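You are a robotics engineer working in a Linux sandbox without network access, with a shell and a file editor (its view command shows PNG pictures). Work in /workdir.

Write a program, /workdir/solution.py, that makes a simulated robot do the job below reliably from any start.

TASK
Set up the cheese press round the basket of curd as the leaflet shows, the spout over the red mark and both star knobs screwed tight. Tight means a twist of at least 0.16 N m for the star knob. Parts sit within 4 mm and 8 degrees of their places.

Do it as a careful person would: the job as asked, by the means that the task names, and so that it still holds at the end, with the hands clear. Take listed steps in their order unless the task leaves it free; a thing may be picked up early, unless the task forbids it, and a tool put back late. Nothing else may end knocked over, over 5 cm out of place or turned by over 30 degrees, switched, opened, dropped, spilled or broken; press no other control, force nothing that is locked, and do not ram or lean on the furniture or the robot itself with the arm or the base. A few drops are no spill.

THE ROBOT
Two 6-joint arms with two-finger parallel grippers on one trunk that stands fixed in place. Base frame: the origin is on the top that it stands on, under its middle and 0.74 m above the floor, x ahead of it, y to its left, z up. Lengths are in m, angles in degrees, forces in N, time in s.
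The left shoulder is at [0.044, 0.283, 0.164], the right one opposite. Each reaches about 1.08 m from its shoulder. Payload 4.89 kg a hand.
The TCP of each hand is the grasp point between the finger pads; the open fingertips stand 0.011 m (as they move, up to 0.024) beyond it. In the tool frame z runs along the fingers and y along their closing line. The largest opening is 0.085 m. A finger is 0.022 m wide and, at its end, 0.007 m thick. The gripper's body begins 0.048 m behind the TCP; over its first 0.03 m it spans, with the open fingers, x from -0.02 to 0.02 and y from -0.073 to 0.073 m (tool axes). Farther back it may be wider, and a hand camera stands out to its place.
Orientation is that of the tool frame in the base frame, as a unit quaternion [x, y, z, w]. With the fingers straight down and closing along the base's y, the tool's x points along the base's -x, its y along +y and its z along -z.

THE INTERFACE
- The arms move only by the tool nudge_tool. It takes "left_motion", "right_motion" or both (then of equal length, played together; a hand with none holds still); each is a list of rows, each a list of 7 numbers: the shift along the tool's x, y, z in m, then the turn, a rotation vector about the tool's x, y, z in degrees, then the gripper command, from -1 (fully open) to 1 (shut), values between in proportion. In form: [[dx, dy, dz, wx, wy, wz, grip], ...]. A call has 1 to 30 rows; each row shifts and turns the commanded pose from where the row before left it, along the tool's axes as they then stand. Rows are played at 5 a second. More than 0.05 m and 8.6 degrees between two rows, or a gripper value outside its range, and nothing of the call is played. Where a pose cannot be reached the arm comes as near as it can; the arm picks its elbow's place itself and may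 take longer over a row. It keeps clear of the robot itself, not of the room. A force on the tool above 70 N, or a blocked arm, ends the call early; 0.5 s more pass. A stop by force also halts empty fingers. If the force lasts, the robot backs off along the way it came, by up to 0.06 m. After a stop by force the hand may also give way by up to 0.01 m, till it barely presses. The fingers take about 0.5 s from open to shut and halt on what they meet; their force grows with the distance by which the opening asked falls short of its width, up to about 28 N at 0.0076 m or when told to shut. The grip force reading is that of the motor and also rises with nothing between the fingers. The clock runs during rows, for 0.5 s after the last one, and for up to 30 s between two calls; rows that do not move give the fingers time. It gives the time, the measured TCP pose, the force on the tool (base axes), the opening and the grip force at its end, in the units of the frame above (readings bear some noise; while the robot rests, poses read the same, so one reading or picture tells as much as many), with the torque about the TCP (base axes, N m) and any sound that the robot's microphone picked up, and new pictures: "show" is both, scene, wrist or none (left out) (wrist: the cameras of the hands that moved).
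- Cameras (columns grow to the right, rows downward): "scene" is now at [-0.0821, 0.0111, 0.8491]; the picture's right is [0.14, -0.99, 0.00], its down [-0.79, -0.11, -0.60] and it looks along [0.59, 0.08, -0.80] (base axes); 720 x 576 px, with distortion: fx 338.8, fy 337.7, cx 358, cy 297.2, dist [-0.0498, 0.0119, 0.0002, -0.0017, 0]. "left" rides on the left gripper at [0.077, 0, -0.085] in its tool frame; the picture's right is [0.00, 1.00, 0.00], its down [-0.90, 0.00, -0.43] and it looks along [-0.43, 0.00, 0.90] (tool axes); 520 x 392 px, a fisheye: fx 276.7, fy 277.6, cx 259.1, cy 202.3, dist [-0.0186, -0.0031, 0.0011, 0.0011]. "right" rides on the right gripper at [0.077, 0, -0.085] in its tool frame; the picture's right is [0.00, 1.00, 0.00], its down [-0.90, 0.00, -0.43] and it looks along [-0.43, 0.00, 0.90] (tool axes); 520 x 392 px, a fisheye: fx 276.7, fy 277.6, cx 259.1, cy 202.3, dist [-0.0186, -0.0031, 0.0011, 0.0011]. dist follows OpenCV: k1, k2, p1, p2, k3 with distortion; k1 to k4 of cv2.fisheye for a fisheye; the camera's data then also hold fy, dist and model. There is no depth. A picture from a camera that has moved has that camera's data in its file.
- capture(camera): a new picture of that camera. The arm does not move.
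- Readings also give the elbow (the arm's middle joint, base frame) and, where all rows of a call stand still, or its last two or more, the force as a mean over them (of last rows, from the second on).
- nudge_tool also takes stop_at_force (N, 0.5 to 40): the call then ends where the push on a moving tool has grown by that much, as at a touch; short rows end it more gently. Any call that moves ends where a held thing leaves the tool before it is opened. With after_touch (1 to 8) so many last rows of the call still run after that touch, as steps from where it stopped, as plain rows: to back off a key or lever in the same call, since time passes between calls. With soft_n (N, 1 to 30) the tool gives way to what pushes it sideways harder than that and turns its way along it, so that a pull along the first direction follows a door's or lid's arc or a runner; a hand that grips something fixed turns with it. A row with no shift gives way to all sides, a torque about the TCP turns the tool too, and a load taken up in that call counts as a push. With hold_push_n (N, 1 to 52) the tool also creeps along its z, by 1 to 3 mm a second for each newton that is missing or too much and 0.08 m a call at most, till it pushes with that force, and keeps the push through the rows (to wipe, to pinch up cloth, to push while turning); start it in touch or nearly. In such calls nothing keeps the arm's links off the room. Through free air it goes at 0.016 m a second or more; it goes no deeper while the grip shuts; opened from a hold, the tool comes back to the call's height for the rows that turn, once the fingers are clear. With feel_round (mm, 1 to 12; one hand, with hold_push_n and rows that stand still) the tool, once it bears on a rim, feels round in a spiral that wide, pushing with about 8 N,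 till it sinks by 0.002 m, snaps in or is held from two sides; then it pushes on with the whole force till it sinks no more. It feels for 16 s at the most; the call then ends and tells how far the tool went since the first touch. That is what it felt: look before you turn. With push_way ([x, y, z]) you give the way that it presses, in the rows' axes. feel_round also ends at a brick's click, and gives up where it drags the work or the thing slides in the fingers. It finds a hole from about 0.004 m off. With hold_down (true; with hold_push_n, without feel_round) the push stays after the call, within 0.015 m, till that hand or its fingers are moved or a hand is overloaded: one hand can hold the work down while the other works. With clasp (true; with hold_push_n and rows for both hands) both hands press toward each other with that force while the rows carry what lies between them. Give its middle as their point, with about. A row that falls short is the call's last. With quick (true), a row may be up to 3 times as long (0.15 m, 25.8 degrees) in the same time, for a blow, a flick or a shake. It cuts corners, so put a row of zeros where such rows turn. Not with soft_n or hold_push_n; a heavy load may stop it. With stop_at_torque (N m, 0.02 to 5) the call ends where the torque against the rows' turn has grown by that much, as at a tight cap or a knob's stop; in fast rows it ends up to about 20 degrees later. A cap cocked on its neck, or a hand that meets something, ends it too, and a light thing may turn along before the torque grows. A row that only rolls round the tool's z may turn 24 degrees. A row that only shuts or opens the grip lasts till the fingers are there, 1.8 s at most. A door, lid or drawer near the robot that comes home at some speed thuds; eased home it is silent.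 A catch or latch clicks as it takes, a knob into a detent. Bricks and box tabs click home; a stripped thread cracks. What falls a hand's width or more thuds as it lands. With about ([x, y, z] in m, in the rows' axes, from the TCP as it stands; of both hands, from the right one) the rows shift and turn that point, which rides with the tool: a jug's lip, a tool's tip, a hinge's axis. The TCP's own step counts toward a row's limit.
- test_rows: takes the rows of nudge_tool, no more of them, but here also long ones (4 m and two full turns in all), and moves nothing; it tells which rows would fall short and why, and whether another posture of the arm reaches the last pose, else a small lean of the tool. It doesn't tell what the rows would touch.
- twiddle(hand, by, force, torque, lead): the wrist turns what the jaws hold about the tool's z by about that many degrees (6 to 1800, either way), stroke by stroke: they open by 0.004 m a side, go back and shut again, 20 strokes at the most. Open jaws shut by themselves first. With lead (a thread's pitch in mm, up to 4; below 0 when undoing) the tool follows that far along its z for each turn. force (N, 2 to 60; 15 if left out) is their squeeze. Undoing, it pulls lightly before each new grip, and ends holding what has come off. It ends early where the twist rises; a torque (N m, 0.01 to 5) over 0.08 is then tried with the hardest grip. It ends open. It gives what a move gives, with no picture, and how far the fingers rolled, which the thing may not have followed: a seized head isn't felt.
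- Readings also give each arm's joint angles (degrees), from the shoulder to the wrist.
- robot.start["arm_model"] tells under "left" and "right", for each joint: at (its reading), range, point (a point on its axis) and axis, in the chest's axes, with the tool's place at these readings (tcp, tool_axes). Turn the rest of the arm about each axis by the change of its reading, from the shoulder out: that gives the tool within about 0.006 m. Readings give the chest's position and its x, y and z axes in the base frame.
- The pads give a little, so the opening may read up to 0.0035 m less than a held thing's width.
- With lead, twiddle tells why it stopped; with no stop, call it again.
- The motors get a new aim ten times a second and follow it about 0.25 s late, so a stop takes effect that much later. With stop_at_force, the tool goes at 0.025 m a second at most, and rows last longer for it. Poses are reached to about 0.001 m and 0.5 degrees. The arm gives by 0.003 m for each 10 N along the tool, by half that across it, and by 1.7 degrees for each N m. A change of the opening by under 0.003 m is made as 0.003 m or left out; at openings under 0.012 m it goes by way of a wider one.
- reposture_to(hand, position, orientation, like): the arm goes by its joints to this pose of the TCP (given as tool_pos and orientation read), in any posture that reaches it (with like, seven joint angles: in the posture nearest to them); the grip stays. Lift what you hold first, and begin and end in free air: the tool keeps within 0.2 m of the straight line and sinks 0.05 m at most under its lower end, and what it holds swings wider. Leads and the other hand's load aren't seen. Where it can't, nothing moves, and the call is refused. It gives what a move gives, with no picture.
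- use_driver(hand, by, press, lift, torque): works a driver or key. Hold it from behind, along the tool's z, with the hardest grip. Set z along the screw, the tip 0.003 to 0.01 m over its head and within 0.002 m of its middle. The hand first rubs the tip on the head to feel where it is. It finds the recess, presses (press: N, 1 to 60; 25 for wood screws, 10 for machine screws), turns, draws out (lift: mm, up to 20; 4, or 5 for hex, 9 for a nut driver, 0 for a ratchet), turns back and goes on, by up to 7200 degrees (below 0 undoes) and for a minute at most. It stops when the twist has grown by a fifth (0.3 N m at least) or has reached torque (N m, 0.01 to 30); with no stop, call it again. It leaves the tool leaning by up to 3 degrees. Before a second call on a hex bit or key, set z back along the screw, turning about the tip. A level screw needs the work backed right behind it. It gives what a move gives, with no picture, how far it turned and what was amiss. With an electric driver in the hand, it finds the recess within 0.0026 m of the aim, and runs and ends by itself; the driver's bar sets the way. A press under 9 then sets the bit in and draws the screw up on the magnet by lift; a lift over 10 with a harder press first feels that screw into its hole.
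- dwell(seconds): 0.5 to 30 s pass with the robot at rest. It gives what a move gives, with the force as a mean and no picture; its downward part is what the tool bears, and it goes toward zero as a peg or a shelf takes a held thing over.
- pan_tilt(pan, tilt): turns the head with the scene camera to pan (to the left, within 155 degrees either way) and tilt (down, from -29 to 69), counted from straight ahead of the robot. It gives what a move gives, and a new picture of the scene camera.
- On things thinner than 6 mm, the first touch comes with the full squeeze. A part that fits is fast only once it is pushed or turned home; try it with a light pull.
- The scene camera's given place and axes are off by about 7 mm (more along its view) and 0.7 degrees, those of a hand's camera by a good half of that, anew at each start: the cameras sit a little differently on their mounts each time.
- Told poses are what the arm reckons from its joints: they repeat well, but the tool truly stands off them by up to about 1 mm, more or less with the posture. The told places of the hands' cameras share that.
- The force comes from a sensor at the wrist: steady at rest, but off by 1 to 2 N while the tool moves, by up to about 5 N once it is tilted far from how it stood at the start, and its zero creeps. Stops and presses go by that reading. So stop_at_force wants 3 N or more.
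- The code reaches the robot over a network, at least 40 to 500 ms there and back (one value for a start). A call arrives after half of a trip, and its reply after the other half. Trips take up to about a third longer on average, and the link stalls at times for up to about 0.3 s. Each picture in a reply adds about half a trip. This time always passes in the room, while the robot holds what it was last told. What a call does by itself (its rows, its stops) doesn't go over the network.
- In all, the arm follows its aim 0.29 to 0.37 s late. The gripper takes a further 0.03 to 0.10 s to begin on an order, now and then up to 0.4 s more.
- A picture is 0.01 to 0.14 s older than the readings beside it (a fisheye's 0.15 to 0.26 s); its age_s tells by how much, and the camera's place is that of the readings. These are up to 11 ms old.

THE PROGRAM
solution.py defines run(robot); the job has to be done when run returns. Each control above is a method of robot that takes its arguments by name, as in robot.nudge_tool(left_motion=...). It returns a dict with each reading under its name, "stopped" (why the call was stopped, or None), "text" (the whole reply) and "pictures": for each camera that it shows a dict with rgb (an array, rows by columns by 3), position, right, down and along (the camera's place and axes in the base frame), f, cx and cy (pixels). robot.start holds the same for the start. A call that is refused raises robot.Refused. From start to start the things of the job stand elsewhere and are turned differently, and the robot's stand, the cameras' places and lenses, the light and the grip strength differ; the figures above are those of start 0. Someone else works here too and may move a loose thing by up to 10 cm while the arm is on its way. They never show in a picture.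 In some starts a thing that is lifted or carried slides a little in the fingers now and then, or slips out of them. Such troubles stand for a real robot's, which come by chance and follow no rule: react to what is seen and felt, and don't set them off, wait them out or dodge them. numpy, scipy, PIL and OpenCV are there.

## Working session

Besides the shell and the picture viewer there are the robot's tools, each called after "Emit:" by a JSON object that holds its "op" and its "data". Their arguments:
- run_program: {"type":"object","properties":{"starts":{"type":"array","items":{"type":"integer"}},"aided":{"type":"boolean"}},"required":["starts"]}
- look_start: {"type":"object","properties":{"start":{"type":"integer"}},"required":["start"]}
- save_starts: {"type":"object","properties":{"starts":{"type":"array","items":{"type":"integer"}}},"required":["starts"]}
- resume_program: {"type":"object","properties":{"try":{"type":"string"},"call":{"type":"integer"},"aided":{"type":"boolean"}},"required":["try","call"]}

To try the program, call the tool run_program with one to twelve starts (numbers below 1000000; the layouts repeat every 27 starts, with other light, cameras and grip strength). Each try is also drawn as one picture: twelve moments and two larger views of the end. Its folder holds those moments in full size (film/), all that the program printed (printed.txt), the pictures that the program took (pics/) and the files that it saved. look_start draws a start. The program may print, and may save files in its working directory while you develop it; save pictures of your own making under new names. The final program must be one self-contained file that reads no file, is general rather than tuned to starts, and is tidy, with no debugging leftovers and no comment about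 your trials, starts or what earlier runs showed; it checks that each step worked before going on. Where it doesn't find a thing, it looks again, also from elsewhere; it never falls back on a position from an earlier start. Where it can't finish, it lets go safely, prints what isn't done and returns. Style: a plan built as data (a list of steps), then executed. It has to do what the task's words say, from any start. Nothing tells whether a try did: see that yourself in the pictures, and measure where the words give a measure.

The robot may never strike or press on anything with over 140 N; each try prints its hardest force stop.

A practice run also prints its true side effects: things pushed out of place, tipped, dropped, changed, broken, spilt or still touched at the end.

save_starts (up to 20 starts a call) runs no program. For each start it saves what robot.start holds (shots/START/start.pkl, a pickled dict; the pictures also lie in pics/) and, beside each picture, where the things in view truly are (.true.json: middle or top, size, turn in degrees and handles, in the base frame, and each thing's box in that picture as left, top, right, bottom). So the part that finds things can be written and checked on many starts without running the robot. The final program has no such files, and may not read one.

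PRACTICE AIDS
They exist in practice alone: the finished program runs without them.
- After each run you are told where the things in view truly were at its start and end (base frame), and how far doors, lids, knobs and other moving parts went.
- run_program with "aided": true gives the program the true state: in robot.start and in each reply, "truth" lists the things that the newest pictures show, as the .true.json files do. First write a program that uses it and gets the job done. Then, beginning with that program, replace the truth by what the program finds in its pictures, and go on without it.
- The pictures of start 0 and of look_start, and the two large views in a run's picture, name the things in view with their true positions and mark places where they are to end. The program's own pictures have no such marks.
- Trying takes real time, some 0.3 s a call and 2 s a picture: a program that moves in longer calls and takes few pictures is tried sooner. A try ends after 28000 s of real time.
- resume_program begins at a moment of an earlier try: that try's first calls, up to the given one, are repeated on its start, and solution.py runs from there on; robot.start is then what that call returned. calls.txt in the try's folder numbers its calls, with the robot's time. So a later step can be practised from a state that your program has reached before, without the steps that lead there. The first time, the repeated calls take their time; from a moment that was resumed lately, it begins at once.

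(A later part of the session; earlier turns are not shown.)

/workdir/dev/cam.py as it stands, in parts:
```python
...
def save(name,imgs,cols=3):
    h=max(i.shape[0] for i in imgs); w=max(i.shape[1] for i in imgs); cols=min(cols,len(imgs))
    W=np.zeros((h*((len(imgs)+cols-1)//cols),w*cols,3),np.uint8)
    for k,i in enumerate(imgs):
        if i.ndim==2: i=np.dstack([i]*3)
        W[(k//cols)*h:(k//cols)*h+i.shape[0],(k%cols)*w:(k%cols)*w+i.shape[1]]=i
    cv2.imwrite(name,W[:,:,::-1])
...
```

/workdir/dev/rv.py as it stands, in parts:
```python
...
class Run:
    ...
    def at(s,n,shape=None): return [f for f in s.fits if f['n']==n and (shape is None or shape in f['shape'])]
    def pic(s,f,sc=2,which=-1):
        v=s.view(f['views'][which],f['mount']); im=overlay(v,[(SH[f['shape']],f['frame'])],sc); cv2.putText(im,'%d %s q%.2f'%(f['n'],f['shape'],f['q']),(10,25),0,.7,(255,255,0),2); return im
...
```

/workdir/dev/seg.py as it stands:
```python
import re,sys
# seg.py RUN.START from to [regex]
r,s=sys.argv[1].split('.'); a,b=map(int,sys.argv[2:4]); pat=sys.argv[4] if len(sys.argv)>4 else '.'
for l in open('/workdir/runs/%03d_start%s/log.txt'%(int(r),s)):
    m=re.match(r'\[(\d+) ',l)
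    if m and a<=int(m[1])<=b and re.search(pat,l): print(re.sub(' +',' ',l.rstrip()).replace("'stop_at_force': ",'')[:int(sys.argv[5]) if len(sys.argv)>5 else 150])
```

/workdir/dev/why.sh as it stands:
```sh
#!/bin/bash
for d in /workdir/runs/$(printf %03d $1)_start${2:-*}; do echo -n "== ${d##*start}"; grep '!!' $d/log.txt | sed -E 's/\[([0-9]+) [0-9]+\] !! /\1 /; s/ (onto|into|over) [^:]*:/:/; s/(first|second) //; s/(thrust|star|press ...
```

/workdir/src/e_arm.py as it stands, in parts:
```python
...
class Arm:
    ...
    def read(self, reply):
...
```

Emit:
{"op": "run_program", "data": {"starts": [100,101,102,103,104,105,106,107,108,109,110,111]}}

```text
start 100: the program ran to its end; ended at 807 s after 271 calls; force stops 0; side effects: none; picture: runs/026_start100/film.png
truly, at the start (base frame, m): cheese press base middle [0.482, 0.092, 0.096], turned 103.0 degrees; whey pan middle [0.62, -0.242, 0.027], turned -176.0 degrees; curd basket middle [0.472, -0.268, 0.061], turned 94.0 degrees; pressing disc middle [0.628, 0.353, 0.039], turned 95.0 degrees; pressing block middle [0.528, 0.345, 0.041], turned 95.0 degrees; cross bar middle [0.532, 0.475, 0.034], turned -175.0 degrees; thrust collar middle [0.513, -0.144, 0.025], turned 94.0 degrees; thrust collar middle [0.443, -0.15, 0.025], turned 94.0 degrees; star knob middle [0.446, 0.307, 0.028], turned 95.0 degrees; star knob middle [0.44, 0.377, 0.028], turned 95.0 degrees; cheese press left board middle [0.548, -0.217, 0.014], turned 94.0 degrees; cheese press right board middle [0.538, 0.401, 0.012], turned 95.0 degrees; cheese press leaflet middle [0.227, 0.067, 0.133], turned 91.0 degrees
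truly, at the end (base frame, m): cheese press base middle [0.482, 0.092, 0.096], turned 103.0 degrees; whey pan middle [0.497, 0.096, 0.038], turned 104.0 degrees; curd basket middle [0.483, 0.092, 0.076], turned 172.0 degrees; pressing disc middle [0.484, 0.093, 0.104], turned 77.0 degrees; pressing block middle [-0.022, 0.213, 0.02], turned -177.0 degrees; cross bar middle [0.532, 0.475, 0.034], turned -175.0 degrees; thrust collar middle [0.513, -0.144, 0.025], turned 94.0 degrees; thrust collar middle [0.443, -0.15, 0.025], turned 94.0 degrees; star knob middle [0.446, 0.307, 0.028], turned 95.0 degrees; star knob middle [0.396, 0.395, 0.028], turned -169.0 degrees; cheese press leaflet middle [0.226, 0.067, 0.133], turned 91.0 degrees
Not done: pressing block over the disc's peg; cross bar ove

start 101: the program ran to its end; ended at 849 s after 292 calls; force stops 0; side effects: none; picture: runs/026_start101/film.png
truly, at the start (base frame, m): cheese press base middle [0.355, 0.025, 0.096], turned 32.0 degrees; whey pan middle [0.18, -0.268, 0.027], turned 134.0 degrees; curd basket middle [0.064, -0.171, 0.061], turned 44.0 degrees; pressing disc middle [0.588, 0.131, 0.039], turned 41.0 degrees; pressing block middle [0.523, 0.207, 0.041], turned 41.0 degrees; cross bar middle [0.631, 0.281, 0.034], turned 131.0 degrees; thrust collar middle [0.185, -0.123, 0.025], turned 44.0 degrees; thrust collar middle [0.136, -0.073, 0.025], turned 44.0 degrees; star knob middle [0.444, 0.251, 0.028], turned 41.0 degrees; star knob middle [0.497, 0.297, 0.028], turned 41.0 degrees; cheese press right board middle [0.574, 0.231, 0.012], turned 41.0 degrees; cheese press leaflet middle [0.165, 0.257, 0.133], turned 55.0 degrees
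truly, at the end (base frame, m): cheese press base middle [0.354, 0.023, 0.096], turned 30.0 degrees; whey pan middle [0.361, 0.009, 0.038], turned 30.0 degrees; curd basket middle [0.354, 0.023, 0.076], turned 14.0 degrees; pressing disc middle [0.354, 0.024, 0.104], turned 68.0 degrees; pressing block middle [0.355, 0.024, 0.118], turned 38.0 degrees; cross bar middle [0.354, 0.024, 0.153], turned 30.0 degrees; thrust collar middle [0.272, -0.024, 0.172], turned 42.0 degrees; thrust collar middle [0.436, 0.071, 0.172], turned -4.0 degrees; star knob middle [0.272, -0.024, 0.194], turned -171.0 degrees; star knob middle [0.436, 0.071, 0.194], turned -155.0 degrees; cheese press leaflet middle [0.165, 0.257, 0.133], turned 55.0 degrees
The press is set up.

start 102: the program ran to its end; ended at 981 s after 330 calls; force stops 0; side effects: none; picture: runs/026_start102/film.png
truly, at the start (base frame, m): cheese press base middle [0.353, 0.045, 0.096], turned 48.0 degrees; whey pan middle [0.193, -0.236, 0.027], turned 137.0 degrees; curd basket middle [0.073, -0.144, 0.061], turned 47.0 degrees; pressing disc middle [0.585, 0.151, 0.039], turned 38.0 degrees; pressing block middle [0.523, 0.229, 0.041], turned 38.0 degrees; cross bar middle [0.635, 0.298, 0.034], turned 128.0 degrees; thrust collar middle [0.192, -0.091, 0.025], turned 47.0 degrees; thrust collar middle [0.141, -0.043, 0.025], turned 47.0 degrees; star knob middle [0.447, 0.278, 0.028], turned 38.0 degrees; star knob middle [0.502, 0.321, 0.028], turned 38.0 degrees; cheese press leaflet middle [0.166, 0.257, 0.133], turned 49.0 degrees; cheese press right board middle [0.576, 0.252, 0.012], turned 38.0 degrees
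truly, at the end (base frame, m): cheese press base middle [0.352, 0.045, 0.096], turned 47.0 degrees; whey pan middle [0.362, 0.033, 0.038], turned 47.0 degrees; curd basket middle [0.351, 0.044, 0.076], turned 38.0 degrees; pressing disc middle [0.351, 0.044, 0.104], turned -80.0 degrees; pressing block middle [0.352, 0.044, 0.118], turned 53.0 degrees; cross bar middle [0.352, 0.044, 0.153], turned 47.0 degrees; thrust collar middle [0.286, -0.025, 0.172], turned 49.0 degrees; thrust collar middle [0.416, 0.114, 0.172], turned -26.0 degrees; star knob middle [0.417, 0.114, 0.194], turned -154.0 degrees; star knob middle [0.287, -0.025, 0.194], turned -158.0 degrees
The press is set up.

start 103: the program ran to its end; ended at 912 s after 292 calls; force stops 0; side effects: none; picture: runs/026_start103/film.png
truly, at the start (base frame, m): cheese press base middle [0.321, 0.06, 0.096], turned 31.0 degrees; whey pan middle [0.156, -0.264, 0.027], turned 130.0 degrees; curd basket middle [0.048, -0.159, 0.061], turned 40.0 degrees; pressing disc middle [0.597, 0.142, 0.039], turned 42.0 degrees; pressing block middle [0.53, 0.216, 0.041], turned 42.0 degrees; cross bar middle [0.636, 0.292, 0.034], turned 132.0 degrees; thrust collar middle [0.172, -0.12, 0.025], turned 40.0 degrees; thrust collar middle [0.127, -0.066, 0.025], turned 40.0 degrees; star knob middle [0.45, 0.258, 0.028], turned 42.0 degrees; star knob middle [0.502, 0.305, 0.028], turned 42.0 degrees; cheese press leaflet middle [0.151, 0.241, 0.133], turned 53.0 degrees; cheese press right board middle [0.58, 0.241, 0.012], turned 42.0 degrees
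truly, at the end (base frame, m): cheese press base middle [0.32, 0.058, 0.096], turned 30.0 degrees; whey pan middle [0.328, 0.045, 0.038], turned 30.0 degrees; curd basket middle [0.32, 0.058, 0.076], turned 30.0 degrees; pressing disc middle [0.321, 0.059, 0.104], turned 73.0 degrees; pressing block middle [0.32, 0.059, 0.118], turned 77.0 degrees; cross bar middle [0.32, 0.058, 0.153], turned 31.0 degrees; thrust collar middle [0.238, 0.01, 0.172], turned 71.0 degrees; thrust collar middle [0.402, 0.106, 0.172], turned -111.0 degrees; star knob middle [0.402, 0.106, 0.194], turned -153.0 degrees; star knob middle [0.238, 0.01, 0.194], turned -155.0 degrees
The press is set up.

start 104: the program ran to its end; ended at 1036 s after 340 calls; force stops 0; side effects: none; picture: runs/026_start104/film.png
truly, at the start (base frame, m): cheese press base middle [0.424, -0.002, 0.096], turned 47.0 degrees; whey pan middle [0.228, -0.235, 0.027], turned 135.0 degrees; curd basket middle [0.112, -0.139, 0.061], turned 45.0 degrees; pressing disc middle [0.641, 0.114, 0.039], turned 47.0 degrees; pressing block middle [0.567, 0.182, 0.041], turned 47.0 degrees; cross bar middle [0.666, 0.268, 0.034], turned 137.0 degrees; thrust collar middle [0.232, -0.09, 0.025], turned 45.0 degrees; thrust collar middle [0.183, -0.04, 0.025], turned 45.0 degrees; star knob middle [0.484, 0.217, 0.028], turned 47.0 degrees; star knob middle [0.531, 0.269, 0.028], turned 47.0 degrees; cheese press right board middle [0.615, 0.212, 0.012], turned 47.0 degrees; cheese press leaflet middle [0.185, 0.226, 0.133], turned 45.0 degrees
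truly, at the end (base frame, m): cheese press base middle [0.424, -0.004, 0.096], turned 47.0 degrees; whey pan middle [0.436, -0.014, 0.038], turned 47.0 degrees; curd basket middle [0.425, -0.004, 0.076], turned 31.0 degrees; pressing disc middle [0.426, -0.005, 0.104], turned 30.0 degrees; pressing block middle [0.426, -0.004, 0.118], turned 63.0 degrees; cross bar middle [0.424, -0.003, 0.153], turned -133.0 degrees; thrust collar middle [0.489, 0.066, 0.172], turned 62.0 degrees; thrust collar middle [0.36, -0.073, 0.172], turned 33.0 degrees; star knob middle [0.489, 0.066, 0.194], turned -170.0 degrees; star knob middle [0.359, -0.073, 0.194], turned -168.0 degrees
The press is set up.

start 105: the program ran to its end; ended at 837 s after 294 calls; force stops 0; side effects: none; picture: runs/026_start105/film.png
truly, at the start (base frame, m): cheese press base middle [0.366, 0.048, 0.096], turned 36.0 degrees; whey pan middle [0.173, -0.266, 0.027], turned 129.0 degrees; curd basket middle [0.067, -0.158, 0.061], turned 39.0 degrees; pressing disc middle [0.597, 0.149, 0.039], turned 48.0 degrees; pressing block middle [0.523, 0.217, 0.041], turned 48.0 degrees; cross bar middle [0.622, 0.303, 0.034], turned 138.0 degrees; thrust collar middle [0.192, -0.122, 0.025], turned 39.0 degrees; thrust collar middle [0.148, -0.068, 0.025], turned 39.0 degrees; star knob middle [0.44, 0.252, 0.028], turned 48.0 degrees; star knob middle [0.487, 0.304, 0.028], turned 48.0 degrees; cheese press leaflet middle [0.172, 0.261, 0.133], turned 52.0 degrees; cheese press right board middle [0.571, 0.247, 0.012], turned 48.0 degrees
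truly, at the end (base frame, m): cheese press base middle [0.367, 0.044, 0.096], turned 35.0 degrees; whey pan middle [0.374, 0.031, 0.038], turned 35.0 degrees; curd basket middle [0.365, 0.043, 0.076], turned 17.0 degrees; pressing disc middle [0.364, 0.043, 0.104], turned 78.0 degrees; pressing block middle [0.364, 0.043, 0.118], turned 50.0 degrees; cross bar middle [0.367, 0.044, 0.153], turned -145.0 degrees; thrust collar middle [0.289, -0.011, 0.172], turned 50.0 degrees; thrust collar middle [0.444, 0.098, 0.172], turned 42.0 degrees; star knob middle [0.289, -0.01, 0.194], turned -166.0 degrees; star knob middle [0.444, 0.098, 0.194], turned -165.0 degrees; cheese press leaflet middle [0.172, 0.261, 0.133], turned 52.0 degrees
The press is set up.

start 106: the program ran to its end; ended at 1530 s after 653 calls; force stops 0; side effects: none; picture: runs/026_start106/film.png
truly, at the start (base frame, m): cheese press base middle [0.533, -0.333, 0.096], turned 79.0 degrees; whey pan middle [0.601, -0.66, 0.027], turned -179.0 degrees; curd basket middle [0.452, -0.678, 0.061], turned 91.0 degrees; pressing disc middle [0.623, -0.056, 0.039], turned 99.0 degrees; pressing block middle [0.524, -0.072, 0.041], turned 99.0 degrees; cross bar middle [0.517, 0.059, 0.034], turned -171.0 degrees; thrust collar middle [0.499, -0.557, 0.025], turned 91.0 degrees; thrust collar middle [0.429, -0.559, 0.025], turned 91.0 degrees; star knob middle [0.445, -0.116, 0.028], turned 99.0 degrees; star knob middle [0.434, -0.047, 0.028], turned 99.0 degrees; cheese press right board middle [0.53, -0.015, 0.012], turned 99.0 degrees; cheese press leaflet middle [0.233, -0.335, 0.133], turned 90.0 degrees
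truly, at the end (base frame, m): cheese press base middle [0.526, -0.334, 0.096], turned 79.0 degrees; whey pan middle [0.541, -0.336, 0.038], turned 80.0 degrees; curd basket middle [0.525, -0.334, 0.076], turned 173.0 degrees; pressing disc middle [0.524, -0.334, 0.104], turned 57.0 degrees; pressing block middle [0.525, -0.334, 0.118], turned 60.0 degrees; cross bar middle [0.526, -0.334, 0.153], turned -100.0 degrees; thrust collar middle [0.509, -0.428, 0.172], turned 107.0 degrees; thrust collar middle [0.544, -0.241, 0.172], turned 152.0 degrees; star knob middle [0.544, -0.241, 0.194], turned -135.0 degrees; star knob middle [0.509, -0.427, 0.194], turned 143.0 degrees; cheese press leaflet middle [0.217, -0.273, 0.133], turned 96.0 degrees
Not done: leaflet back in its place

start 107: the program ran to its end; ended at 939 s after 333 calls; force stops 0; side effects: none; picture: runs/026_start107/film.png
truly, at the start (base frame, m): cheese press base middle [0.514, 0.093, 0.096], turned 97.0 degrees; whey pan middle [0.625, -0.245, 0.027], turned 180.0 degrees; curd basket middle [0.475, -0.26, 0.061], turned 90.0 degrees; pressing disc middle [0.629, 0.341, 0.039], turned 95.0 degrees; pressing block middle [0.53, 0.332, 0.041], turned 95.0 degrees; cross bar middle [0.532, 0.462, 0.034], turned -175.0 degrees; thrust collar middle [0.525, -0.14, 0.025], turned 90.0 degrees; thrust collar middle [0.455, -0.139, 0.025], turned 90.0 degrees; star knob middle [0.448, 0.294, 0.028], turned 95.0 degrees; star knob middle [0.441, 0.363, 0.028], turned 95.0 degrees; cheese press leaflet middle [0.197, 0.064, 0.133], turned 100.0 degrees; cheese press right board middle [0.539, 0.388, 0.012], turned 95.0 degrees; cheese press left board middle [0.555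, -0.215, 0.014], turned 90.0 degrees
truly, at the end (base frame, m): cheese press base middle [0.516, 0.091, 0.096], turned 95.0 degrees; whey pan middle [0.53, 0.092, 0.038], turned 96.0 degrees; curd basket middle [0.515, 0.09, 0.076], turned 154.0 degrees; pressing disc middle [0.516, 0.09, 0.104], turned 68.0 degrees; pressing block middle [0.517, 0.091, 0.118], turned 69.0 degrees; cross bar middle [0.516, 0.091, 0.153], turned 95.0 degrees; thrust collar middle [0.524, -0.003, 0.172], turned 94.0 degrees; thrust collar middle [0.508, 0.185, 0.172], turned 93.0 degrees; star knob middle [0.507, 0.185, 0.194], turned -94.0 degrees; star knob middle [0.524, -0.004, 0.194], turned 132.0 degrees; cheese press leaflet middle [0.196, 0.064, 0.133], turned 99.0 degrees
The press is set up.

start 108: the program ran to its end; ended at 1163 s after 348 calls; force stops 0; side effects: none; picture: runs/026_start108/film.png
truly, at the start (base frame, m): cheese press base middle [0.482, 0.093, 0.096], turned 92.0 degrees; whey pan middle [0.621, -0.223, 0.027], turned 179.0 degrees; curd basket middle [0.47, -0.235, 0.061], turned 89.0 degrees; pressing disc middle [0.631, 0.346, 0.039], turned 100.0 degrees; pressing block middle [0.533, 0.328, 0.041], turned 100.0 degrees; cross bar middle [0.525, 0.459, 0.034], turned -170.0 degrees; thrust collar middle [0.523, -0.116, 0.025], turned 89.0 degrees; thrust collar middle [0.453, -0.114, 0.025], turned 89.0 degrees; star knob middle [0.454, 0.284, 0.028], turned 100.0 degrees; star knob middle [0.442, 0.353, 0.028], turned 100.0 degrees; cheese press leaflet middle [0.202, 0.122, 0.133], turned 101.0 degrees; cheese press left board middle [0.551, -0.192, 0.014], turned 89.0 degrees; cheese press right board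 middle [0.538, 0.385, 0.012], turned 100.0 degrees
truly, at the end (base frame, m): cheese press base middle [0.481, 0.093, 0.096], turned 92.0 degrees; whey pan middle [0.497, 0.095, 0.038], turned 92.0 degrees; curd basket middle [0.482, 0.095, 0.076], turned 153.0 degrees; pressing disc middle [0.483, 0.095, 0.104], turned 71.0 degrees; pressing block middle [0.483, 0.094, 0.118], turned 72.0 degrees; cross bar middle [0.481, 0.092, 0.153], turned 92.0 degrees; thrust collar middle [0.485, -0.003, 0.172], turned 87.0 degrees; thrust collar middle [0.477, 0.187, 0.172], turned 88.0 degrees; star knob middle [0.477, 0.188, 0.194], turned -94.0 degrees; star knob middle [0.485, -0.002, 0.194], turned 132.0 degrees; cheese press leaflet middle [0.201, 0.119, 0.133], turned 100.0 degrees
The press is set up.

start 109: the program ran to its end; ended at 2159 s after 700 calls; force stops 0; side effects: none; picture: runs/026_start109/film.png
truly, at the start (base frame, m): cheese press base middle [0.415, -0.006, 0.096], turned 36.0 degrees; whey pan middle [0.206, -0.283, 0.027], turned 124.0 degrees; curd basket middle [0.108, -0.168, 0.061], turned 34.0 degrees; pressing disc middle [0.642, 0.119, 0.039], turned 41.0 degrees; pressing block middle [0.576, 0.194, 0.041], turned 41.0 degrees; cross bar middle [0.684, 0.268, 0.034], turned 131.0 degrees; thrust collar middle [0.236, -0.142, 0.025], turned 34.0 degrees; thrust collar middle [0.196, -0.084, 0.025], turned 34.0 degrees; star knob middle [0.497, 0.238, 0.028], turned 41.0 degrees; star knob middle [0.55, 0.284, 0.028], turned 41.0 degrees; cheese press right board middle [0.627, 0.219, 0.012], turned 41.0 degrees; cheese press leaflet middle [0.213, 0.244, 0.133], turned 46.0 degrees
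truly, at the end (base frame, m): cheese press base middle [0.413, -0.007, 0.096], turned 36.0 degrees; whey pan middle [0.422, -0.019, 0.038], turned 36.0 degrees; curd basket middle [0.414, -0.008, 0.076], turned 38.0 degrees; pressing disc middle [0.414, -0.008, 0.104], turned 14.0 degrees; pressing block middle [0.415, -0.008, 0.118], turned 46.0 degrees; cross bar middle [0.414, -0.008, 0.153], turned -144.0 degrees; thrust collar middle [0.336, -0.063, 0.172], turned 39.0 degrees; thrust collar middle [0.491, 0.048, 0.172], turned 9.0 degrees; star knob middle [0.49, 0.048, 0.194], turned -165.0 degrees; star knob middle [0.336, -0.063, 0.194], turned -165.0 degrees; cheese press leaflet middle [0.213, 0.244, 0.133], turned 46.0 degrees
The press is set up.

start 110: the program ran to its end; ended at 863 s after 304 calls; force stops 0; side effects: none; picture: runs/026_start110/film.png
truly, at the start (base frame, m): cheese press base middle [0.379, 0.037, 0.096], turned 50.0 degrees; whey pan middle [0.202, -0.234, 0.027], turned 143.0 degrees; curd basket middle [0.073, -0.156, 0.061], turned 53.0 degrees; pressing disc middle [0.582, 0.154, 0.039], turned 42.0 degrees; pressing block middle [0.515, 0.228, 0.041], turned 42.0 degrees; cross bar middle [0.622, 0.304, 0.034], turned 132.0 degrees; thrust collar middle [0.185, -0.09, 0.025], turned 53.0 degrees; thrust collar middle [0.129, -0.048, 0.025], turned 53.0 degrees; star knob middle [0.436, 0.271, 0.028], turned 42.0 degrees; star knob middle [0.488, 0.318, 0.028], turned 42.0 degrees; cheese press leaflet middle [0.155, 0.244, 0.133], turned 49.0 degrees; cheese press right board middle [0.566, 0.254, 0.012], turned 42.0 degrees
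truly, at the end (base frame, m): cheese press base middle [0.378, 0.037, 0.096], turned 50.0 degrees; whey pan middle [0.389, 0.027, 0.038], turned 50.0 degrees; curd basket middle [0.378, 0.037, 0.076], turned 46.0 degrees; pressing disc middle [0.38, 0.037, 0.104], turned 28.0 degrees; pressing block middle [0.38, 0.037, 0.118], turned 32.0 degrees; cross bar middle [0.378, 0.037, 0.153], turned 50.0 degrees; thrust collar middle [0.317, -0.036, 0.172], turned 43.0 degrees; thrust collar middle [0.439, 0.11, 0.172], turned -19.0 degrees; star knob middle [0.439, 0.11, 0.194], turned -152.0 degrees; star knob middle [0.317, -0.036, 0.194], turned 176.0 degrees
The press is set up.

start 111: the program ran to its end; ended at 823 s after 293 calls; force stops 0; side effects: none; picture: runs/026_start111/film.png
truly, at the start (base frame, m): cheese press base middle [0.342, 0.04, 0.096], turned 45.0 degrees; whey pan middle [0.191, -0.253, 0.027], turned 130.0 degrees; curd basket middle [0.084, -0.148, 0.061], turned 40.0 degrees; pressing disc middle [0.581, 0.149, 0.039], turned 50.0 degrees; pressing block middle [0.505, 0.214, 0.041], turned 50.0 degrees; cross bar middle [0.601, 0.303, 0.034], turned 140.0 degrees; thrust collar middle [0.208, -0.109, 0.025], turned 40.0 degrees; thrust collar middle [0.163, -0.056, 0.025], turned 40.0 degrees; star knob middle [0.421, 0.246, 0.028], turned 50.0 degrees; star knob middle [0.467, 0.299, 0.028], turned 50.0 degrees; cheese press leaflet middle [0.172, 0.257, 0.133], turned 48.0 degrees; cheese press right board middle [0.553, 0.246, 0.012], turned 50.0 degrees
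truly, at the end (base frame, m): cheese press base middle [0.342, 0.038, 0.096], turned 45.0 degrees; whey pan middle [0.352, 0.027, 0.038], turned 44.0 degrees; curd basket middle [0.342, 0.037, 0.076], turned 27.0 degrees; pressing disc middle [0.342, 0.037, 0.104], turned 31.0 degrees; pressing block middle [0.342, 0.037, 0.118], turned 62.0 degrees; cross bar middle [0.342, 0.038, 0.153], turned -136.0 degrees; thrust collar middle [0.41, 0.104, 0.172], turned 53.0 degrees; thrust collar middle [0.274, -0.029, 0.172], turned 10.0 degrees; star knob middle [0.275, -0.029, 0.194], turned -154.0 degrees; star knob middle [0.41, 0.105, 0.194], turned -158.0 degrees
The press is set up.
```

```bash
cd /workdir; dev/why.sh 26 | cut -c1-700
```

```text
== 100 | 114 block: block is not where it was | 129 block: left arm did not arrive (stopped in row 6 (left h | 258 block: no block is to be seen | 271 Not done: block over disc's peg; bar over both rods; col | 271 real 1106 cpu 157
== 101 | 292 The press is set up. | 292 real 1390 cpu 21
== 102 | 68 disc: disc is not where it was | 330 The press is set up. | 330 real 1540 cpu 30
== 103 | 47 basket: basket is not where it was | 292 The press is set up. | 292 real 1471 cpu 25
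== 104 | 340 The press is set up. | 340 real 1640 cpu 22
== 105 | 294 The press is set up. | 294 real 1369 cpu 24
== 106 | 84 make room for arms: leaflet cannot be brought to where it | 247 block: block is not where it was | 524 leaflet back in its place: leaflet cannot be brought to ,588,652 | 653 Not done: leaflet back in its place | 653 real 2207 cpu 89
== 107 | 333 The press is set up. | 333 real 1469 cpu 28
== 108 | 348 The press is set up. | 348 real 1713 cpu 34
== 109 | 62 pan: right arm did not arrive (stopped in row 14 (right h | 110 pan: pan is not to be seen in fingers,149,224,283 | 352 pan: pan met something over its place | 390 pan: pan is not to be seen in fingers | 445 basket: right arm did not arrive (stopped in row 8 (righ | 700 The press is set up. | 700 real 3254 cpu 93
== 110 | 25 pan: pan is not where it was | 304 The press is set up. | 304 real 1423 cpu 24
== 111 | 293 The press is set up. | 293 real 1355 cpu 20
```

```bash
cd /workdir/dev && python3 seg.py 26.100 112 200 '> |!!|note_|TOUCH|fallen|thud|left the' 150 | head -40; python3 seg.py 26.100 200 260 'fallen p' 120 | head -30
```

```text
[114 262] > set_down left pressing block (0.5277,0.3441,0.0700,y-179.4,t0.0) lean 0 spin 240 tilt None w 0.0396 score 0.055
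[114 262] !! pressing block over the disc's peg: the pressing block is not where it was
[118 270] fallen pressing block ['(0.5911,0.3422,0.0160,y135.9,t0.0)T0 q0.99 s1.00']
[118 270] note_fallen + ['pressing block(0.5911,0.3422,0.0160,y135.9,t0.0)T0'] - []
[118 270] > take left pressing block (0.5911,0.3422,0.0700,y-164.1,t0.0) lean 0 spin 0 tilt None w 0.0396 score 0.055
[128 291] l nudge 6 [0.5916, 0.3421, 0.1146] F [0.0, -0.5, 0.8] Mz -0.02 gap 0.0 stopped in row 6 (left hand): the held thing left the tool; the comma
[128 291] > set_down left pressing block (0.5910,0.3421,0.0698,y-162.6,t0.0) lean 0 spin 0 tilt None w 0.0396 score 0.055
[129 292] !! pressing block over the disc's peg: the left arm did not arrive (stopped in row 6 (left hand): the held thing left the tool; the commande
[133 300] fallen pressing block ['(0.6129,0.3368,0.0345,y75.8,t90.0)T90 q0.84 s1.00']
[133 300] note_fallen + ['pressing block(0.6129,0.3368,0.0345,y75.8,t90.0)T90'] - []
[133 300] > take left pressing block (0.6282,0.3330,0.0437,y165.8,t45.0) lean 0.0 spin 0.0 tilt 180 w 0.04 score 0.022
[142 322] > set_down left pressing block (0.6290,0.3318,0.0450,y166.2,t45.0) lean 0.0 spin 0.0 tilt 180 w 0.04 score 0.022
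[143 324] l nudge 30 [0.5978, 0.3397, 0.251] F [0.7, 0.0, -0.6] Mz -0.04 gap 0.0 stopped in row 7 (left hand): the held thing left the tool; the comma
[148 334] fallen pressing block ['(0.4513,0.2641,0.0274,y4.0,t90.0)T90 q0.50 s1.00']
[148 334] note_fallen + [] - []
[152 347] fallen pressing block ['(0.4538,0.2442,0.0162,y95.4,t90.0)T90 q0.43 s1.00']
[152 347] note_fallen + [] - []
[156 362] fallen pressing block ['(0.5167,-0.0413,0.0249,y1.9,t90.0)T90 q0.41 s1.00']
[156 362] note_fallen + [] - []
[160 378] fallen pressing block ['(0.4361,0.2641,0.0323,y5.1,t90.0)T90 q0.46 s1.00']
[160 378] note_fallen + [] - []
[164 394] fallen pressing block ['(0.5292,-0.3662,0.0334,y-92.0,t90.0)T90 q0.47 s1.00']
[164 394] note_fallen + [] - []
[169 414] fallen pressing block ['(0.3912,0.3976,-0.0012,y45.2,t0.0)T0 q0.40 s1.00']
[169 414] note_fallen + [] - []
[173 430] fallen pressing block ['(0.4202,0.2199,0.0387,y103.8,t90.0)T90 q0.39 s1.00']
[173 430] note_fallen + [] - []
[177 446] fallen pressing block ['(0.5067,-0.0865,0.0339,y-165.2,t60.0)T60 q0.50 s0.75']
[177 446] note_fallen + [] - []
[181 461] fallen pressing block ['(0.4307,0.2127,0.0307,y-174.5,t90.0)T90 q0.52 s1.00']
[181 461] note_fallen + [] - []
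[185 478] fallen pressing block ['(0.6702,-0.3824,0.0225,y-153.0,t60.0)T60 q0.49 s1.00']
[185 478] note_fallen + [] - []
[190 497] fallen pressing block ['(0.4423,0.6868,0.0557,y-8.8,t62.8)T63 q0.54 s0.74']
[190 497] note_fallen + [] - []
[194 513] fallen pressing block ['(0.3714,0.1564,0.0125,y2.0,t60.0)T60 q0.36 s1.00']
[194 513] note_fallen + [] - []
[198 527] fallen pressing block ['(0.4556,-0.0755,0.0169,y94.0,t90.0)T90 q0.42 s1.00']
[198 527] note_fallen + [] - []
[202 541] fallen pressing block ['(0.3857,0.3978,0.0130,y16.9,t16.8)T17 q0.47 s0.85']
[207 564] fallen pressing block ['(0.5229,-0.3991,0.0142,y172.2,t60.0)T60 q0.43 s0.66']
[212 588] fallen pressing block ['(0.6312,0.5860,0.0225,y1.2,t90.0)T90 q0.44 s1.00']
[216 604] fallen pressing block ['(0.5242,-0.0304,0.0148,y10.4,t60.0)T60 q0.51 s0.59']
[221 627] fallen pressing block ['(0.6528,-0.0924,0.0446,y90.6,t90.0)T90 q0.35 s1.00']
[227 653] fallen pressing block ['(0.6498,0.4737,0.0346,y89.5,t90.0)T90 q0.43 s0.96']
[232 673] fallen pressing block ['(0.6553,-0.3380,0.0205,y2.8,t90.0)T90 q0.34 s1.00']
[238 698] fallen pressing block ['(0.6439,0.6370,0.0289,y178.8,t60.0)T60 q0.41 s1.00']
[242 715] fallen pressing block ['(0.5979,0.0077,0.0153,y176.8,t60.0)T60 q0.34 s0.94']
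[246 731] fallen pressing block ['(0.4301,-0.3457,0.0322,y3.6,t64.9)T65 q0.37 s0.83']
[250 747] fallen pressing block ['(0.1411,0.3847,0.0162,y-89.5,t90.0)T90 q0.38 s1.00']
[254 764] fallen pressing block ['(0.1164,-0.4186,0.0009,y30.3,t14.7)T15 q0.45 s0.76']
[258 778] fallen pressing block ['(0.0695,0.0145,0.0448,y-91.4,t73.9)T74 q0.39 s0.83']
```

View /workdir/runs/026_start100/film.png

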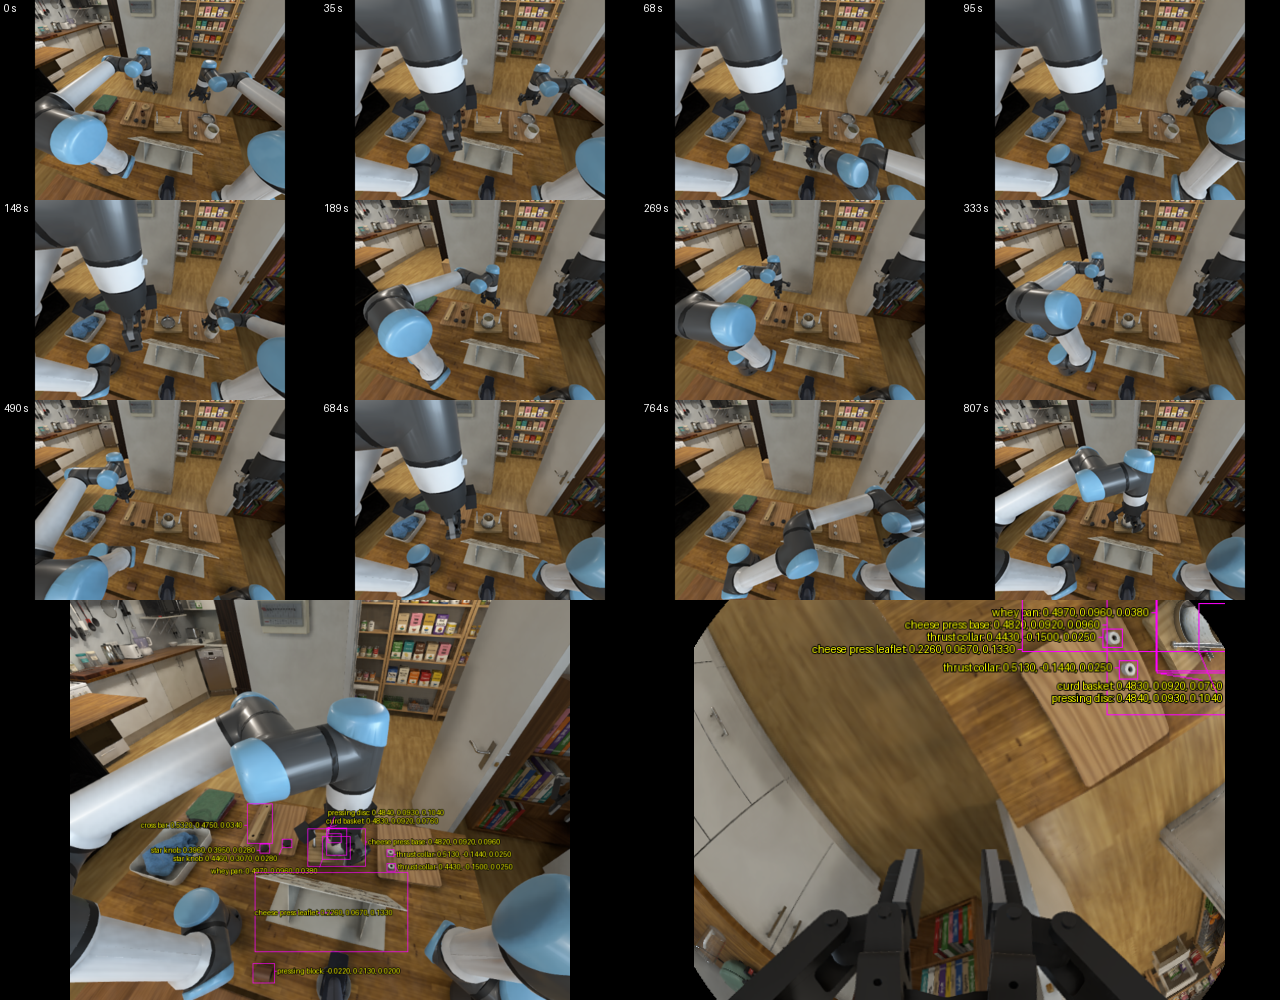

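```bash
cd /workdir/dev && python3 seg.py 26.106 18 125 '> |!!|TOUCH|fit leaflet|stop|\{10\}|parked' 135 | head -50; echo; python3 seg.py 26.106 455 530 '> |!!|TOUCH|fit leaflet|\{10\}|parked' 135
```

```text
[20 46] > carry_out make room for the arms
[20 46] > slide_leaflet (0.2296,-0.0126,0.0000,y89.8,t0.0)
[24 70] fit leaflet 2 (0.2342,-0.3327,0.0001,y90.5,t0.0) d [ 5.6 -0.1 0.1] q0.30 s0.45
[25 74] parked right (0.4017,-0.2120,0.4512,y-168.1,t0.2) [ 11.8 -13.4 86.3 73.1 90. -0.1]
[28 81] r nudge 10 {4.0} [0.1744, -0.3925, 0.2645] F [1.4, 1.8, -0.7] Mz -0.26 gap 0.0499
[30 84] r nudge 30 {10} [0.175, -0.3788, 0.2649] F [2.3, 1.3, -1.3] Mz -0.09 gap 0.0032 TOUCH
[34 88] fit leaflet 2 (0.2311,-0.3184,0.0001,y91.8,t0.0) d [1.6 2.1 0.1] q0.31 s0.45
[35 92] parked right (0.3815,-0.1806,0.4508,y-162.9,t0.1) [ 17.2 -13.1 86.1 72.8 90. 0. ]
[40 98] fit leaflet 2 (0.2310,-0.3185,0.0001,y91.9,t0.0) d [4.3 0. 0.1] q0.30 s0.47
[41 102] parked right (0.3811,-0.1801,0.4501,y-162.8,t0.3) [ 17.4 -13.2 86.2 73. 90.3 0.2]
[44 109] r nudge 10 {4.0} [0.1726, -0.3802, 0.2643] F [1.6, 1.5, -0.7] Mz -0.26 gap 0.0499
[46 111] r nudge 30 {10} [0.1731, -0.3798, 0.2651] F [4.1, 1.8, -1.4] Mz -0.49 gap 0.0029 TOUCH
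[50 116] fit leaflet 2 (0.2296,-0.3176,0.0001,y92.6,t0.0) d [1.8 0.5 0.1] q0.30 s0.47
[51 120] parked right (0.3815,-0.1815,0.4513,y-162.9,t0.2) [ 17.1 -13.3 86.1 72.9 90.1 -0.1]
[56 126] fit leaflet 2 (0.2297,-0.3175,0.0001,y92.7,t0.0) d [4. 0.1 0.1] q0.33 s0.48
[57 130] parked right (0.3779,-0.1778,0.4498,y-162.1,t0.1) [ 17.7 -13.3 86.3 72.9 90. -0.2]
[60 137] r nudge 10 {4.0} [0.173, -0.3804, 0.2641] F [1.9, 1.9, -1.1] Mz -0.31 gap 0.0509
[62 140] r nudge 30 {10} [0.1735, -0.3782, 0.2644] F [2.9, 3.6, -0.1] Mz -0.33 gap 0.0029 TOUCH
[66 143] fit leaflet 2 (0.2269,-0.3154,0.0001,y94.0,t0.0) d [0.1 1.2 0.1] q0.32 s0.47
[67 147] parked right (0.3777,-0.1780,0.4515,y-162.5,t0.3) [ 17.6 -13.6 86.4 73.1 89.8 0.1]
[72 154] fit leaflet 2 (0.2273,-0.3150,0.0001,y93.7,t0.0) d [3.2 0. 0.1] q0.33 s0.49
[73 157] parked right (0.3797,-0.1779,0.4496,y-162.2,t0.2) [ 17.5 -13.2 86.3 72.9 89.9 -0.2]
[76 164] r nudge 10 {4.0} [0.1715, -0.3787, 0.2638] F [1.0, 2.2, -1.3] Mz -0.25 gap 0.0496
[78 167] r nudge 30 {10} [0.173, -0.3722, 0.2646] F [4.2, 3.4, 1.0] Mz -0.26 gap 0.0032 TOUCH
[82 171] fit leaflet 2 (0.2274,-0.3089,0.0001,y94.4,t0.0) d [1.5 1.5 0.1] q0.34 s0.48
[83 175] parked right (0.3673,-0.1624,0.4500,y-159.5,t0.2) [ 20.5 -13.1 86.1 72.9 90.1 0. ]
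[84 175] !! make room for the arms: the leaflet cannot be brought to where it should stand
[84 175] > slide_leaflet (0.2003,0.0101,0.0000,y94.2,t0.0)
[86 197] parked right (0.0079,-0.1256,0.5996,y-106.6,t0.5) [ 73.6 -16.2 62.9 47.1 90.2 0.3]
[89 202] fit leaflet 2 (0.2244,-0.3099,0.0000,y93.9,t0.0) d [ 0.7 -0.9 0. ] q0.26 s0.55
[90 205] parked left (0.1032,0.1242,0.4486,y124.9,t0.2) [ 55.1 -27.5 95.1 67.9 90. 0. ]
[93 211] l nudge 9 {4.0} [0.1547, -0.1336, 0.264] F [0.9, 1.0, 0.5] Mz -0.16 gap 0.0506
[95 214] l nudge 30 {10} [0.154, -0.1175, 0.2647] F [1.0, 2.1, -0.1] Mz -0.19 gap 0.0032 TOUCH
[99 218] fit leaflet 2 (0.2236,-0.2918,0.0001,y95.3,t0.0) d [0.3 2.1 0.1] q0.34 s0.56
[100 222] parked left (0.1043,0.1236,0.4498,y125.0,t0.1) [ 55. -27.3 94.8 67.7 90. 0. ]
[105 228] fit leaflet 2 (0.2228,-0.2924,0.0000,y95.1,t0.0) d [ 0.6 -0.3 0. ] q0.29 s0.57
[106 231] parked left (0.1013,0.1238,0.4494,y124.7,t0.1) [ 55.3 -27.4 94.9 67.6 89.9 0. ]
[109 237] l nudge 9 {4.0} [0.1507, -0.1181, 0.264] F [1.2, 0.7, 0.2] Mz -0.15 gap 0.0506
[111 240] l nudge 30 {10} [0.1508, -0.1171, 0.2652] F [2.6, 1.8, 2.4] Mz -0.18 gap 0.0029 TOUCH
[115 243] fit leaflet 2 (0.2284,-0.2912,0.0000,y95.7,t0.0) d [4.7 1.6 0. ] q0.19 s0.55
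[116 247] parked left (0.1015,0.1231,0.4511,y124.8,t0.1) [ 55.5 -27.2 94.5 67.5 90. 0.3]
[121 253] fit leaflet 2 (0.2196,-0.2946,0.0000,y94.6,t0.0) d [-1.3 -3.8 0. ] q0.35 s0.37
[122 257] parked left (0.0981,0.1213,0.4507,y123.9,t0.3) [ 56.4 -26.9 94.5 67.6 90.2 0.3]
[125 264] l nudge 9 {4.0} [0.1481, -0.117, 0.2648] F [-0.7, -1.0, 0.6] Mz 0.04 gap 0.0499

[457 1188] > carry_out leaflet back in its place
[457 1188] > slide_leaflet (0.2285,-0.3326,0.0000,y89.8,t0.0)
[461 1196] fit leaflet 2 (0.1993,0.0104,0.0000,y93.8,t0.0) d [-0.2 1.6 0. ] q0.41 s0.47
[462 1199] parked right (0.1513,-0.1351,0.4496,y-134.5,t0.4) [ 45.4 -27.6 95. 67.8 89.8 -0.2]
[472 1218] fit leaflet 2 (0.2125,-0.1413,-0.0000,y92.2,t0.0) d [-1.3 -0.7 -0. ] q0.39 s0.58
[473 1221] parked right (0.2221,-0.0549,0.4497,y-133.5,t0.1) [ 46.5 -13.5 86.5 73.2 90. 0. ]
[476 1225] parked right (0.0293,-0.1212,0.6011,y-110.4,t0.4) [ 69. -15.8 62.2 46.3 89.6 -0.6]
[479 1229] fit leaflet 2 (0.2104,-0.1410,0.0000,y92.0,t0.0) d [-0.2 -0.1 0. ] q0.44 s0.76
[480 1233] parked left (0.1196,0.1263,0.4498,y127.3,t0.3) [ 52. -27.3 94.8 67.8 90. -0.7]
[485 1247] l nudge 30 {10} [0.1662, -0.0991, 0.2645] F [2.9, 4.6, 0.6] Mz 0.11 gap 0.0032 TOUCH
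[489 1251] fit leaflet 2 (0.2254,-0.2761,0.0001,y92.0,t0.0) d [0.4 2.5 0.1] q0.33 s0.66
[490 1255] parked left (0.1132,0.1266,0.4500,y126.9,t0.3) [ 53. -27.5 94.9 67.6 90. -0.1]
[493 1260] parked right (0.3032,-0.2449,0.4498,y-170.6,t0.5) [ 9.2 -26.9 94.5 67.1 90. -0.2]
[496 1266] fit leaflet 2 (0.2227,-0.2755,0.0001,y91.8,t0.0) d [-0.7 0.1 0.1] q0.40 s0.51
[497 1269] parked left (0.1088,0.0230,0.4506,y116.8,t0.1) [ 63.4 -13.3 86.2 72.9 89.9 0.1]
[502 1278] l nudge 12 {10} [0.1699, -0.2794, 0.2654] F [1.2, 3.0, 0.6] Mz 0.11 gap 0.0032 TOUCH
[506 1282] fit leaflet 2 (0.2305,-0.2754,0.0000,y92.4,t0.0) d [3.5 1.5 0. ] q0.20 s0.47
[507 1285] parked left (0.1091,0.0233,0.4496,y116.5,t0.2) [ 63.3 -13.4 86.5 73.1 89.9 -0.2]
[512 1291] fit leaflet 2 (0.2248,-0.2756,0.0001,y93.4,t0.0) d [0.9 0.3 0.1] q0.33 s0.53
[513 1294] parked left (0.1074,0.0220,0.4499,y117.1,t0.3) [ 63.8 -13.4 86.5 73.4 90.2 0.8]
[518 1303] l nudge 11 {10} [0.1691, -0.2789, 0.2657] F [1.5, 5.0, 1.6] Mz 0.11 gap 0.0032 TOUCH
[522 1308] fit leaflet 2 (0.2253,-0.2734,0.0000,y94.8,t0.0) d [0.5 1.2 0. ] q0.29 s0.54
[523 1311] parked left (0.1088,0.0228,0.4510,y116.7,t0.3) [ 63.3 -13.3 86.1 72.8 89.8 0. ]
[524 1311] !! leaflet back in its place: the leaflet cannot be brought to where it should stand
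[524 1311] > slide_leaflet (0.2285,-0.3326,0.0000,y89.8,t0.0)
[528 1317] fit leaflet 2 (0.2202,-0.2739,0.0001,y92.9,t0.0) d [-2. 0.2 0.1] q0.38 s0.53
[529 1321] parked left (0.1077,0.0236,0.4488,y116.5,t0.4) [ 63.5 -13.7 86.9 73.6 90. 0. ]
```

```bash
cd /workdir/dev && python3 seg.py 26.106 125 150 '> |!!|TOUCH|fit leaflet|\{10\}' 135;  python3 seg.py 26.106 462 472 '\{' 135; grep -h "fit leaflet\|{'stop_at_force': 10}" ../runs/022_start25/log.txt | cut -c1-150; cat > x10.py <<'E'
exec(open('rv.py').read().split("if __name__")[0])
R=Run('26.106'); ims=[]
for n in (24,34):
    f=R.at(n)[0]; ims+=[R.pic(f,1,0)[:392*1+184,:],cv2.copyMakeBorder(R.pic(f,1,1),0,184,0,200,0)]
save('/workdir/m.png',ims,2)
E
python3 x10.py
```

```text
[132 277] fit leaflet 2 (0.2023,-0.1449,0.0000,y91.5,t0.0) d [-4.3 -4.7 0. ] q0.29 s0.35
[139 287] fit leaflet 2 (0.2050,-0.1422,-0.0000,y93.7,t0.0) d [ 2.3 -0.4 -0. ] q0.41 s0.59
[150 309] fit leaflet 2 (0.1996,0.0110,0.0000,y93.8,t0.0) d [-0.5 -1.2 0. ] q0.43 s0.48
[465 1205] r nudge 9 {4.0} [0.1397, 0.0656, 0.2642] F [-1.7, 0.0, 0.8] Mz -0.12 gap 0.0506
[467 1213] r nudge 30 {10} [0.1554, -0.0801, 0.2642] F [-2.2, 1.2, 4.5] Mz 0.09 gap 0.0032
[468 1214] r nudge 1 {10} [0.1556, -0.0847, 0.2642] F [-2.6, 0.2, 4.1] Mz 0.02 gap 0.0032
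[15 34]     fit leaflet 1 (0.2337,-0.3351,0.0000,y90.3,t0.0) d [ 4.  -8.8  0. ] q0.65 s0.93  
[25 74]     fit leaflet 2 (0.2358,-0.3366,0.0000,y90.2,t0.0) d [ 2.1 -1.5  0. ] q0.28 s0.34  
[31 88]    r nudge 30 {'stop_at_force': 10} [0.1779, -0.3031, 0.2647] F [-0.8, 2.1, 2.8] Mz 0.23 gap 0.0032 TOUCH  
[35 92]     fit leaflet 2 (0.2329,-0.3024,0.0001,y92.6,t0.0) d [-0.7  1.1  0.1] q0.44 s0.30  
[41 102]     fit leaflet 2 (0.2349,-0.3021,0.0001,y91.9,t0.0) d [ 0.7 -0.4  0.1] q0.63 s0.43  
[45 113]    r nudge 30 {'stop_at_force': 10} [0.1782, -0.2159, 0.2647] F [-1.5, 0.3, 2.9] Mz 0.12 gap 0.0032   
[46 120]    r nudge 28 {'stop_at_force': 10} [0.1774, -0.0775, 0.2656] F [-1.0, -0.3, 2.8] Mz 0.06 gap 0.0032   
[50 123]     fit leaflet 2 (0.2295,-0.0171,0.0001,y90.6,t0.0) d [-2.1 -1.6  0.1] q0.72 s0.51  
[320 918]     fit leaflet 2 (0.2297,-0.0170,0.0002,y90.2,t0.0) d [0.3 0.1 0.2] q0.61 s0.67  
[324 930]    r nudge 30 {'stop_at_force': 10} [0.1742, -0.0467, 0.2632] F [-2.6, 1.0, 2.4] Mz 0.14 gap 0.0027   
[325 936]    r nudge 30 {'stop_at_force': 10} [0.1752, -0.1644, 0.2651] F [-1.3, 3.2, 3.0] Mz 0.21 gap 0.0027 TOUCH  
[329 940]     fit leaflet 2 (0.2313,-0.2803,0.0001,y91.2,t0.0) d [-0.3  2.1  0.1] q0.51 s0.66  
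[333 945]     fit leaflet 2 (0.2321,-0.2801,-0.0000,y90.9,t0.0) d [ 0.7  0.2 -0. ] q0.44 s0.55  
[339 955]    r nudge 11 {'stop_at_force': 10} [0.1735, -0.1632, 0.2648] F [-1.4, 3.2, 1.1] Mz -0.05 gap 0.0027 TOUCH  
[343 959]     fit leaflet 2 (0.2303,-0.2798,0.0001,y91.1,t0.0) d [-0.3  0.9  0.1] q0.55 s0.55  
[347 963]     fit leaflet 2 (0.2304,-0.2800,0.0001,y91.1,t0.0) d [ 0.1 -0.2  0.1] q0.53 s0.54  
[351 969]    r nudge 11 {'stop_at_force': 10} [0.173, -0.164, 0.2654] F [-0.7, 3.9, 1.7] Mz 0.01 gap 0.0027 TOUCH  
[355 973]     fit leaflet 2 (0.2310,-0.2802,0.0000,y91.5,t0.0) d [-0.4 -1.3  0. ] q0.57 s0.55  
[359 976]     fit leaflet 2 (0.2307,-0.2802,0.0000,y91.5,t0.0) d [-0.3  0.   0. ] q0.54 s0.55  
[363 984]    r nudge 11 {'stop_at_force': 10} [0.1776, -0.2151, 0.2646] F [-0.5, 1.3, 1.3] Mz 0.1 gap 0.0027   
[367 988]     fit leaflet 2 (0.2338,-0.3342,0.0001,y90.7,t0.0) d [ 0.2 -0.9  0.1] q0.53 s0.56  
```

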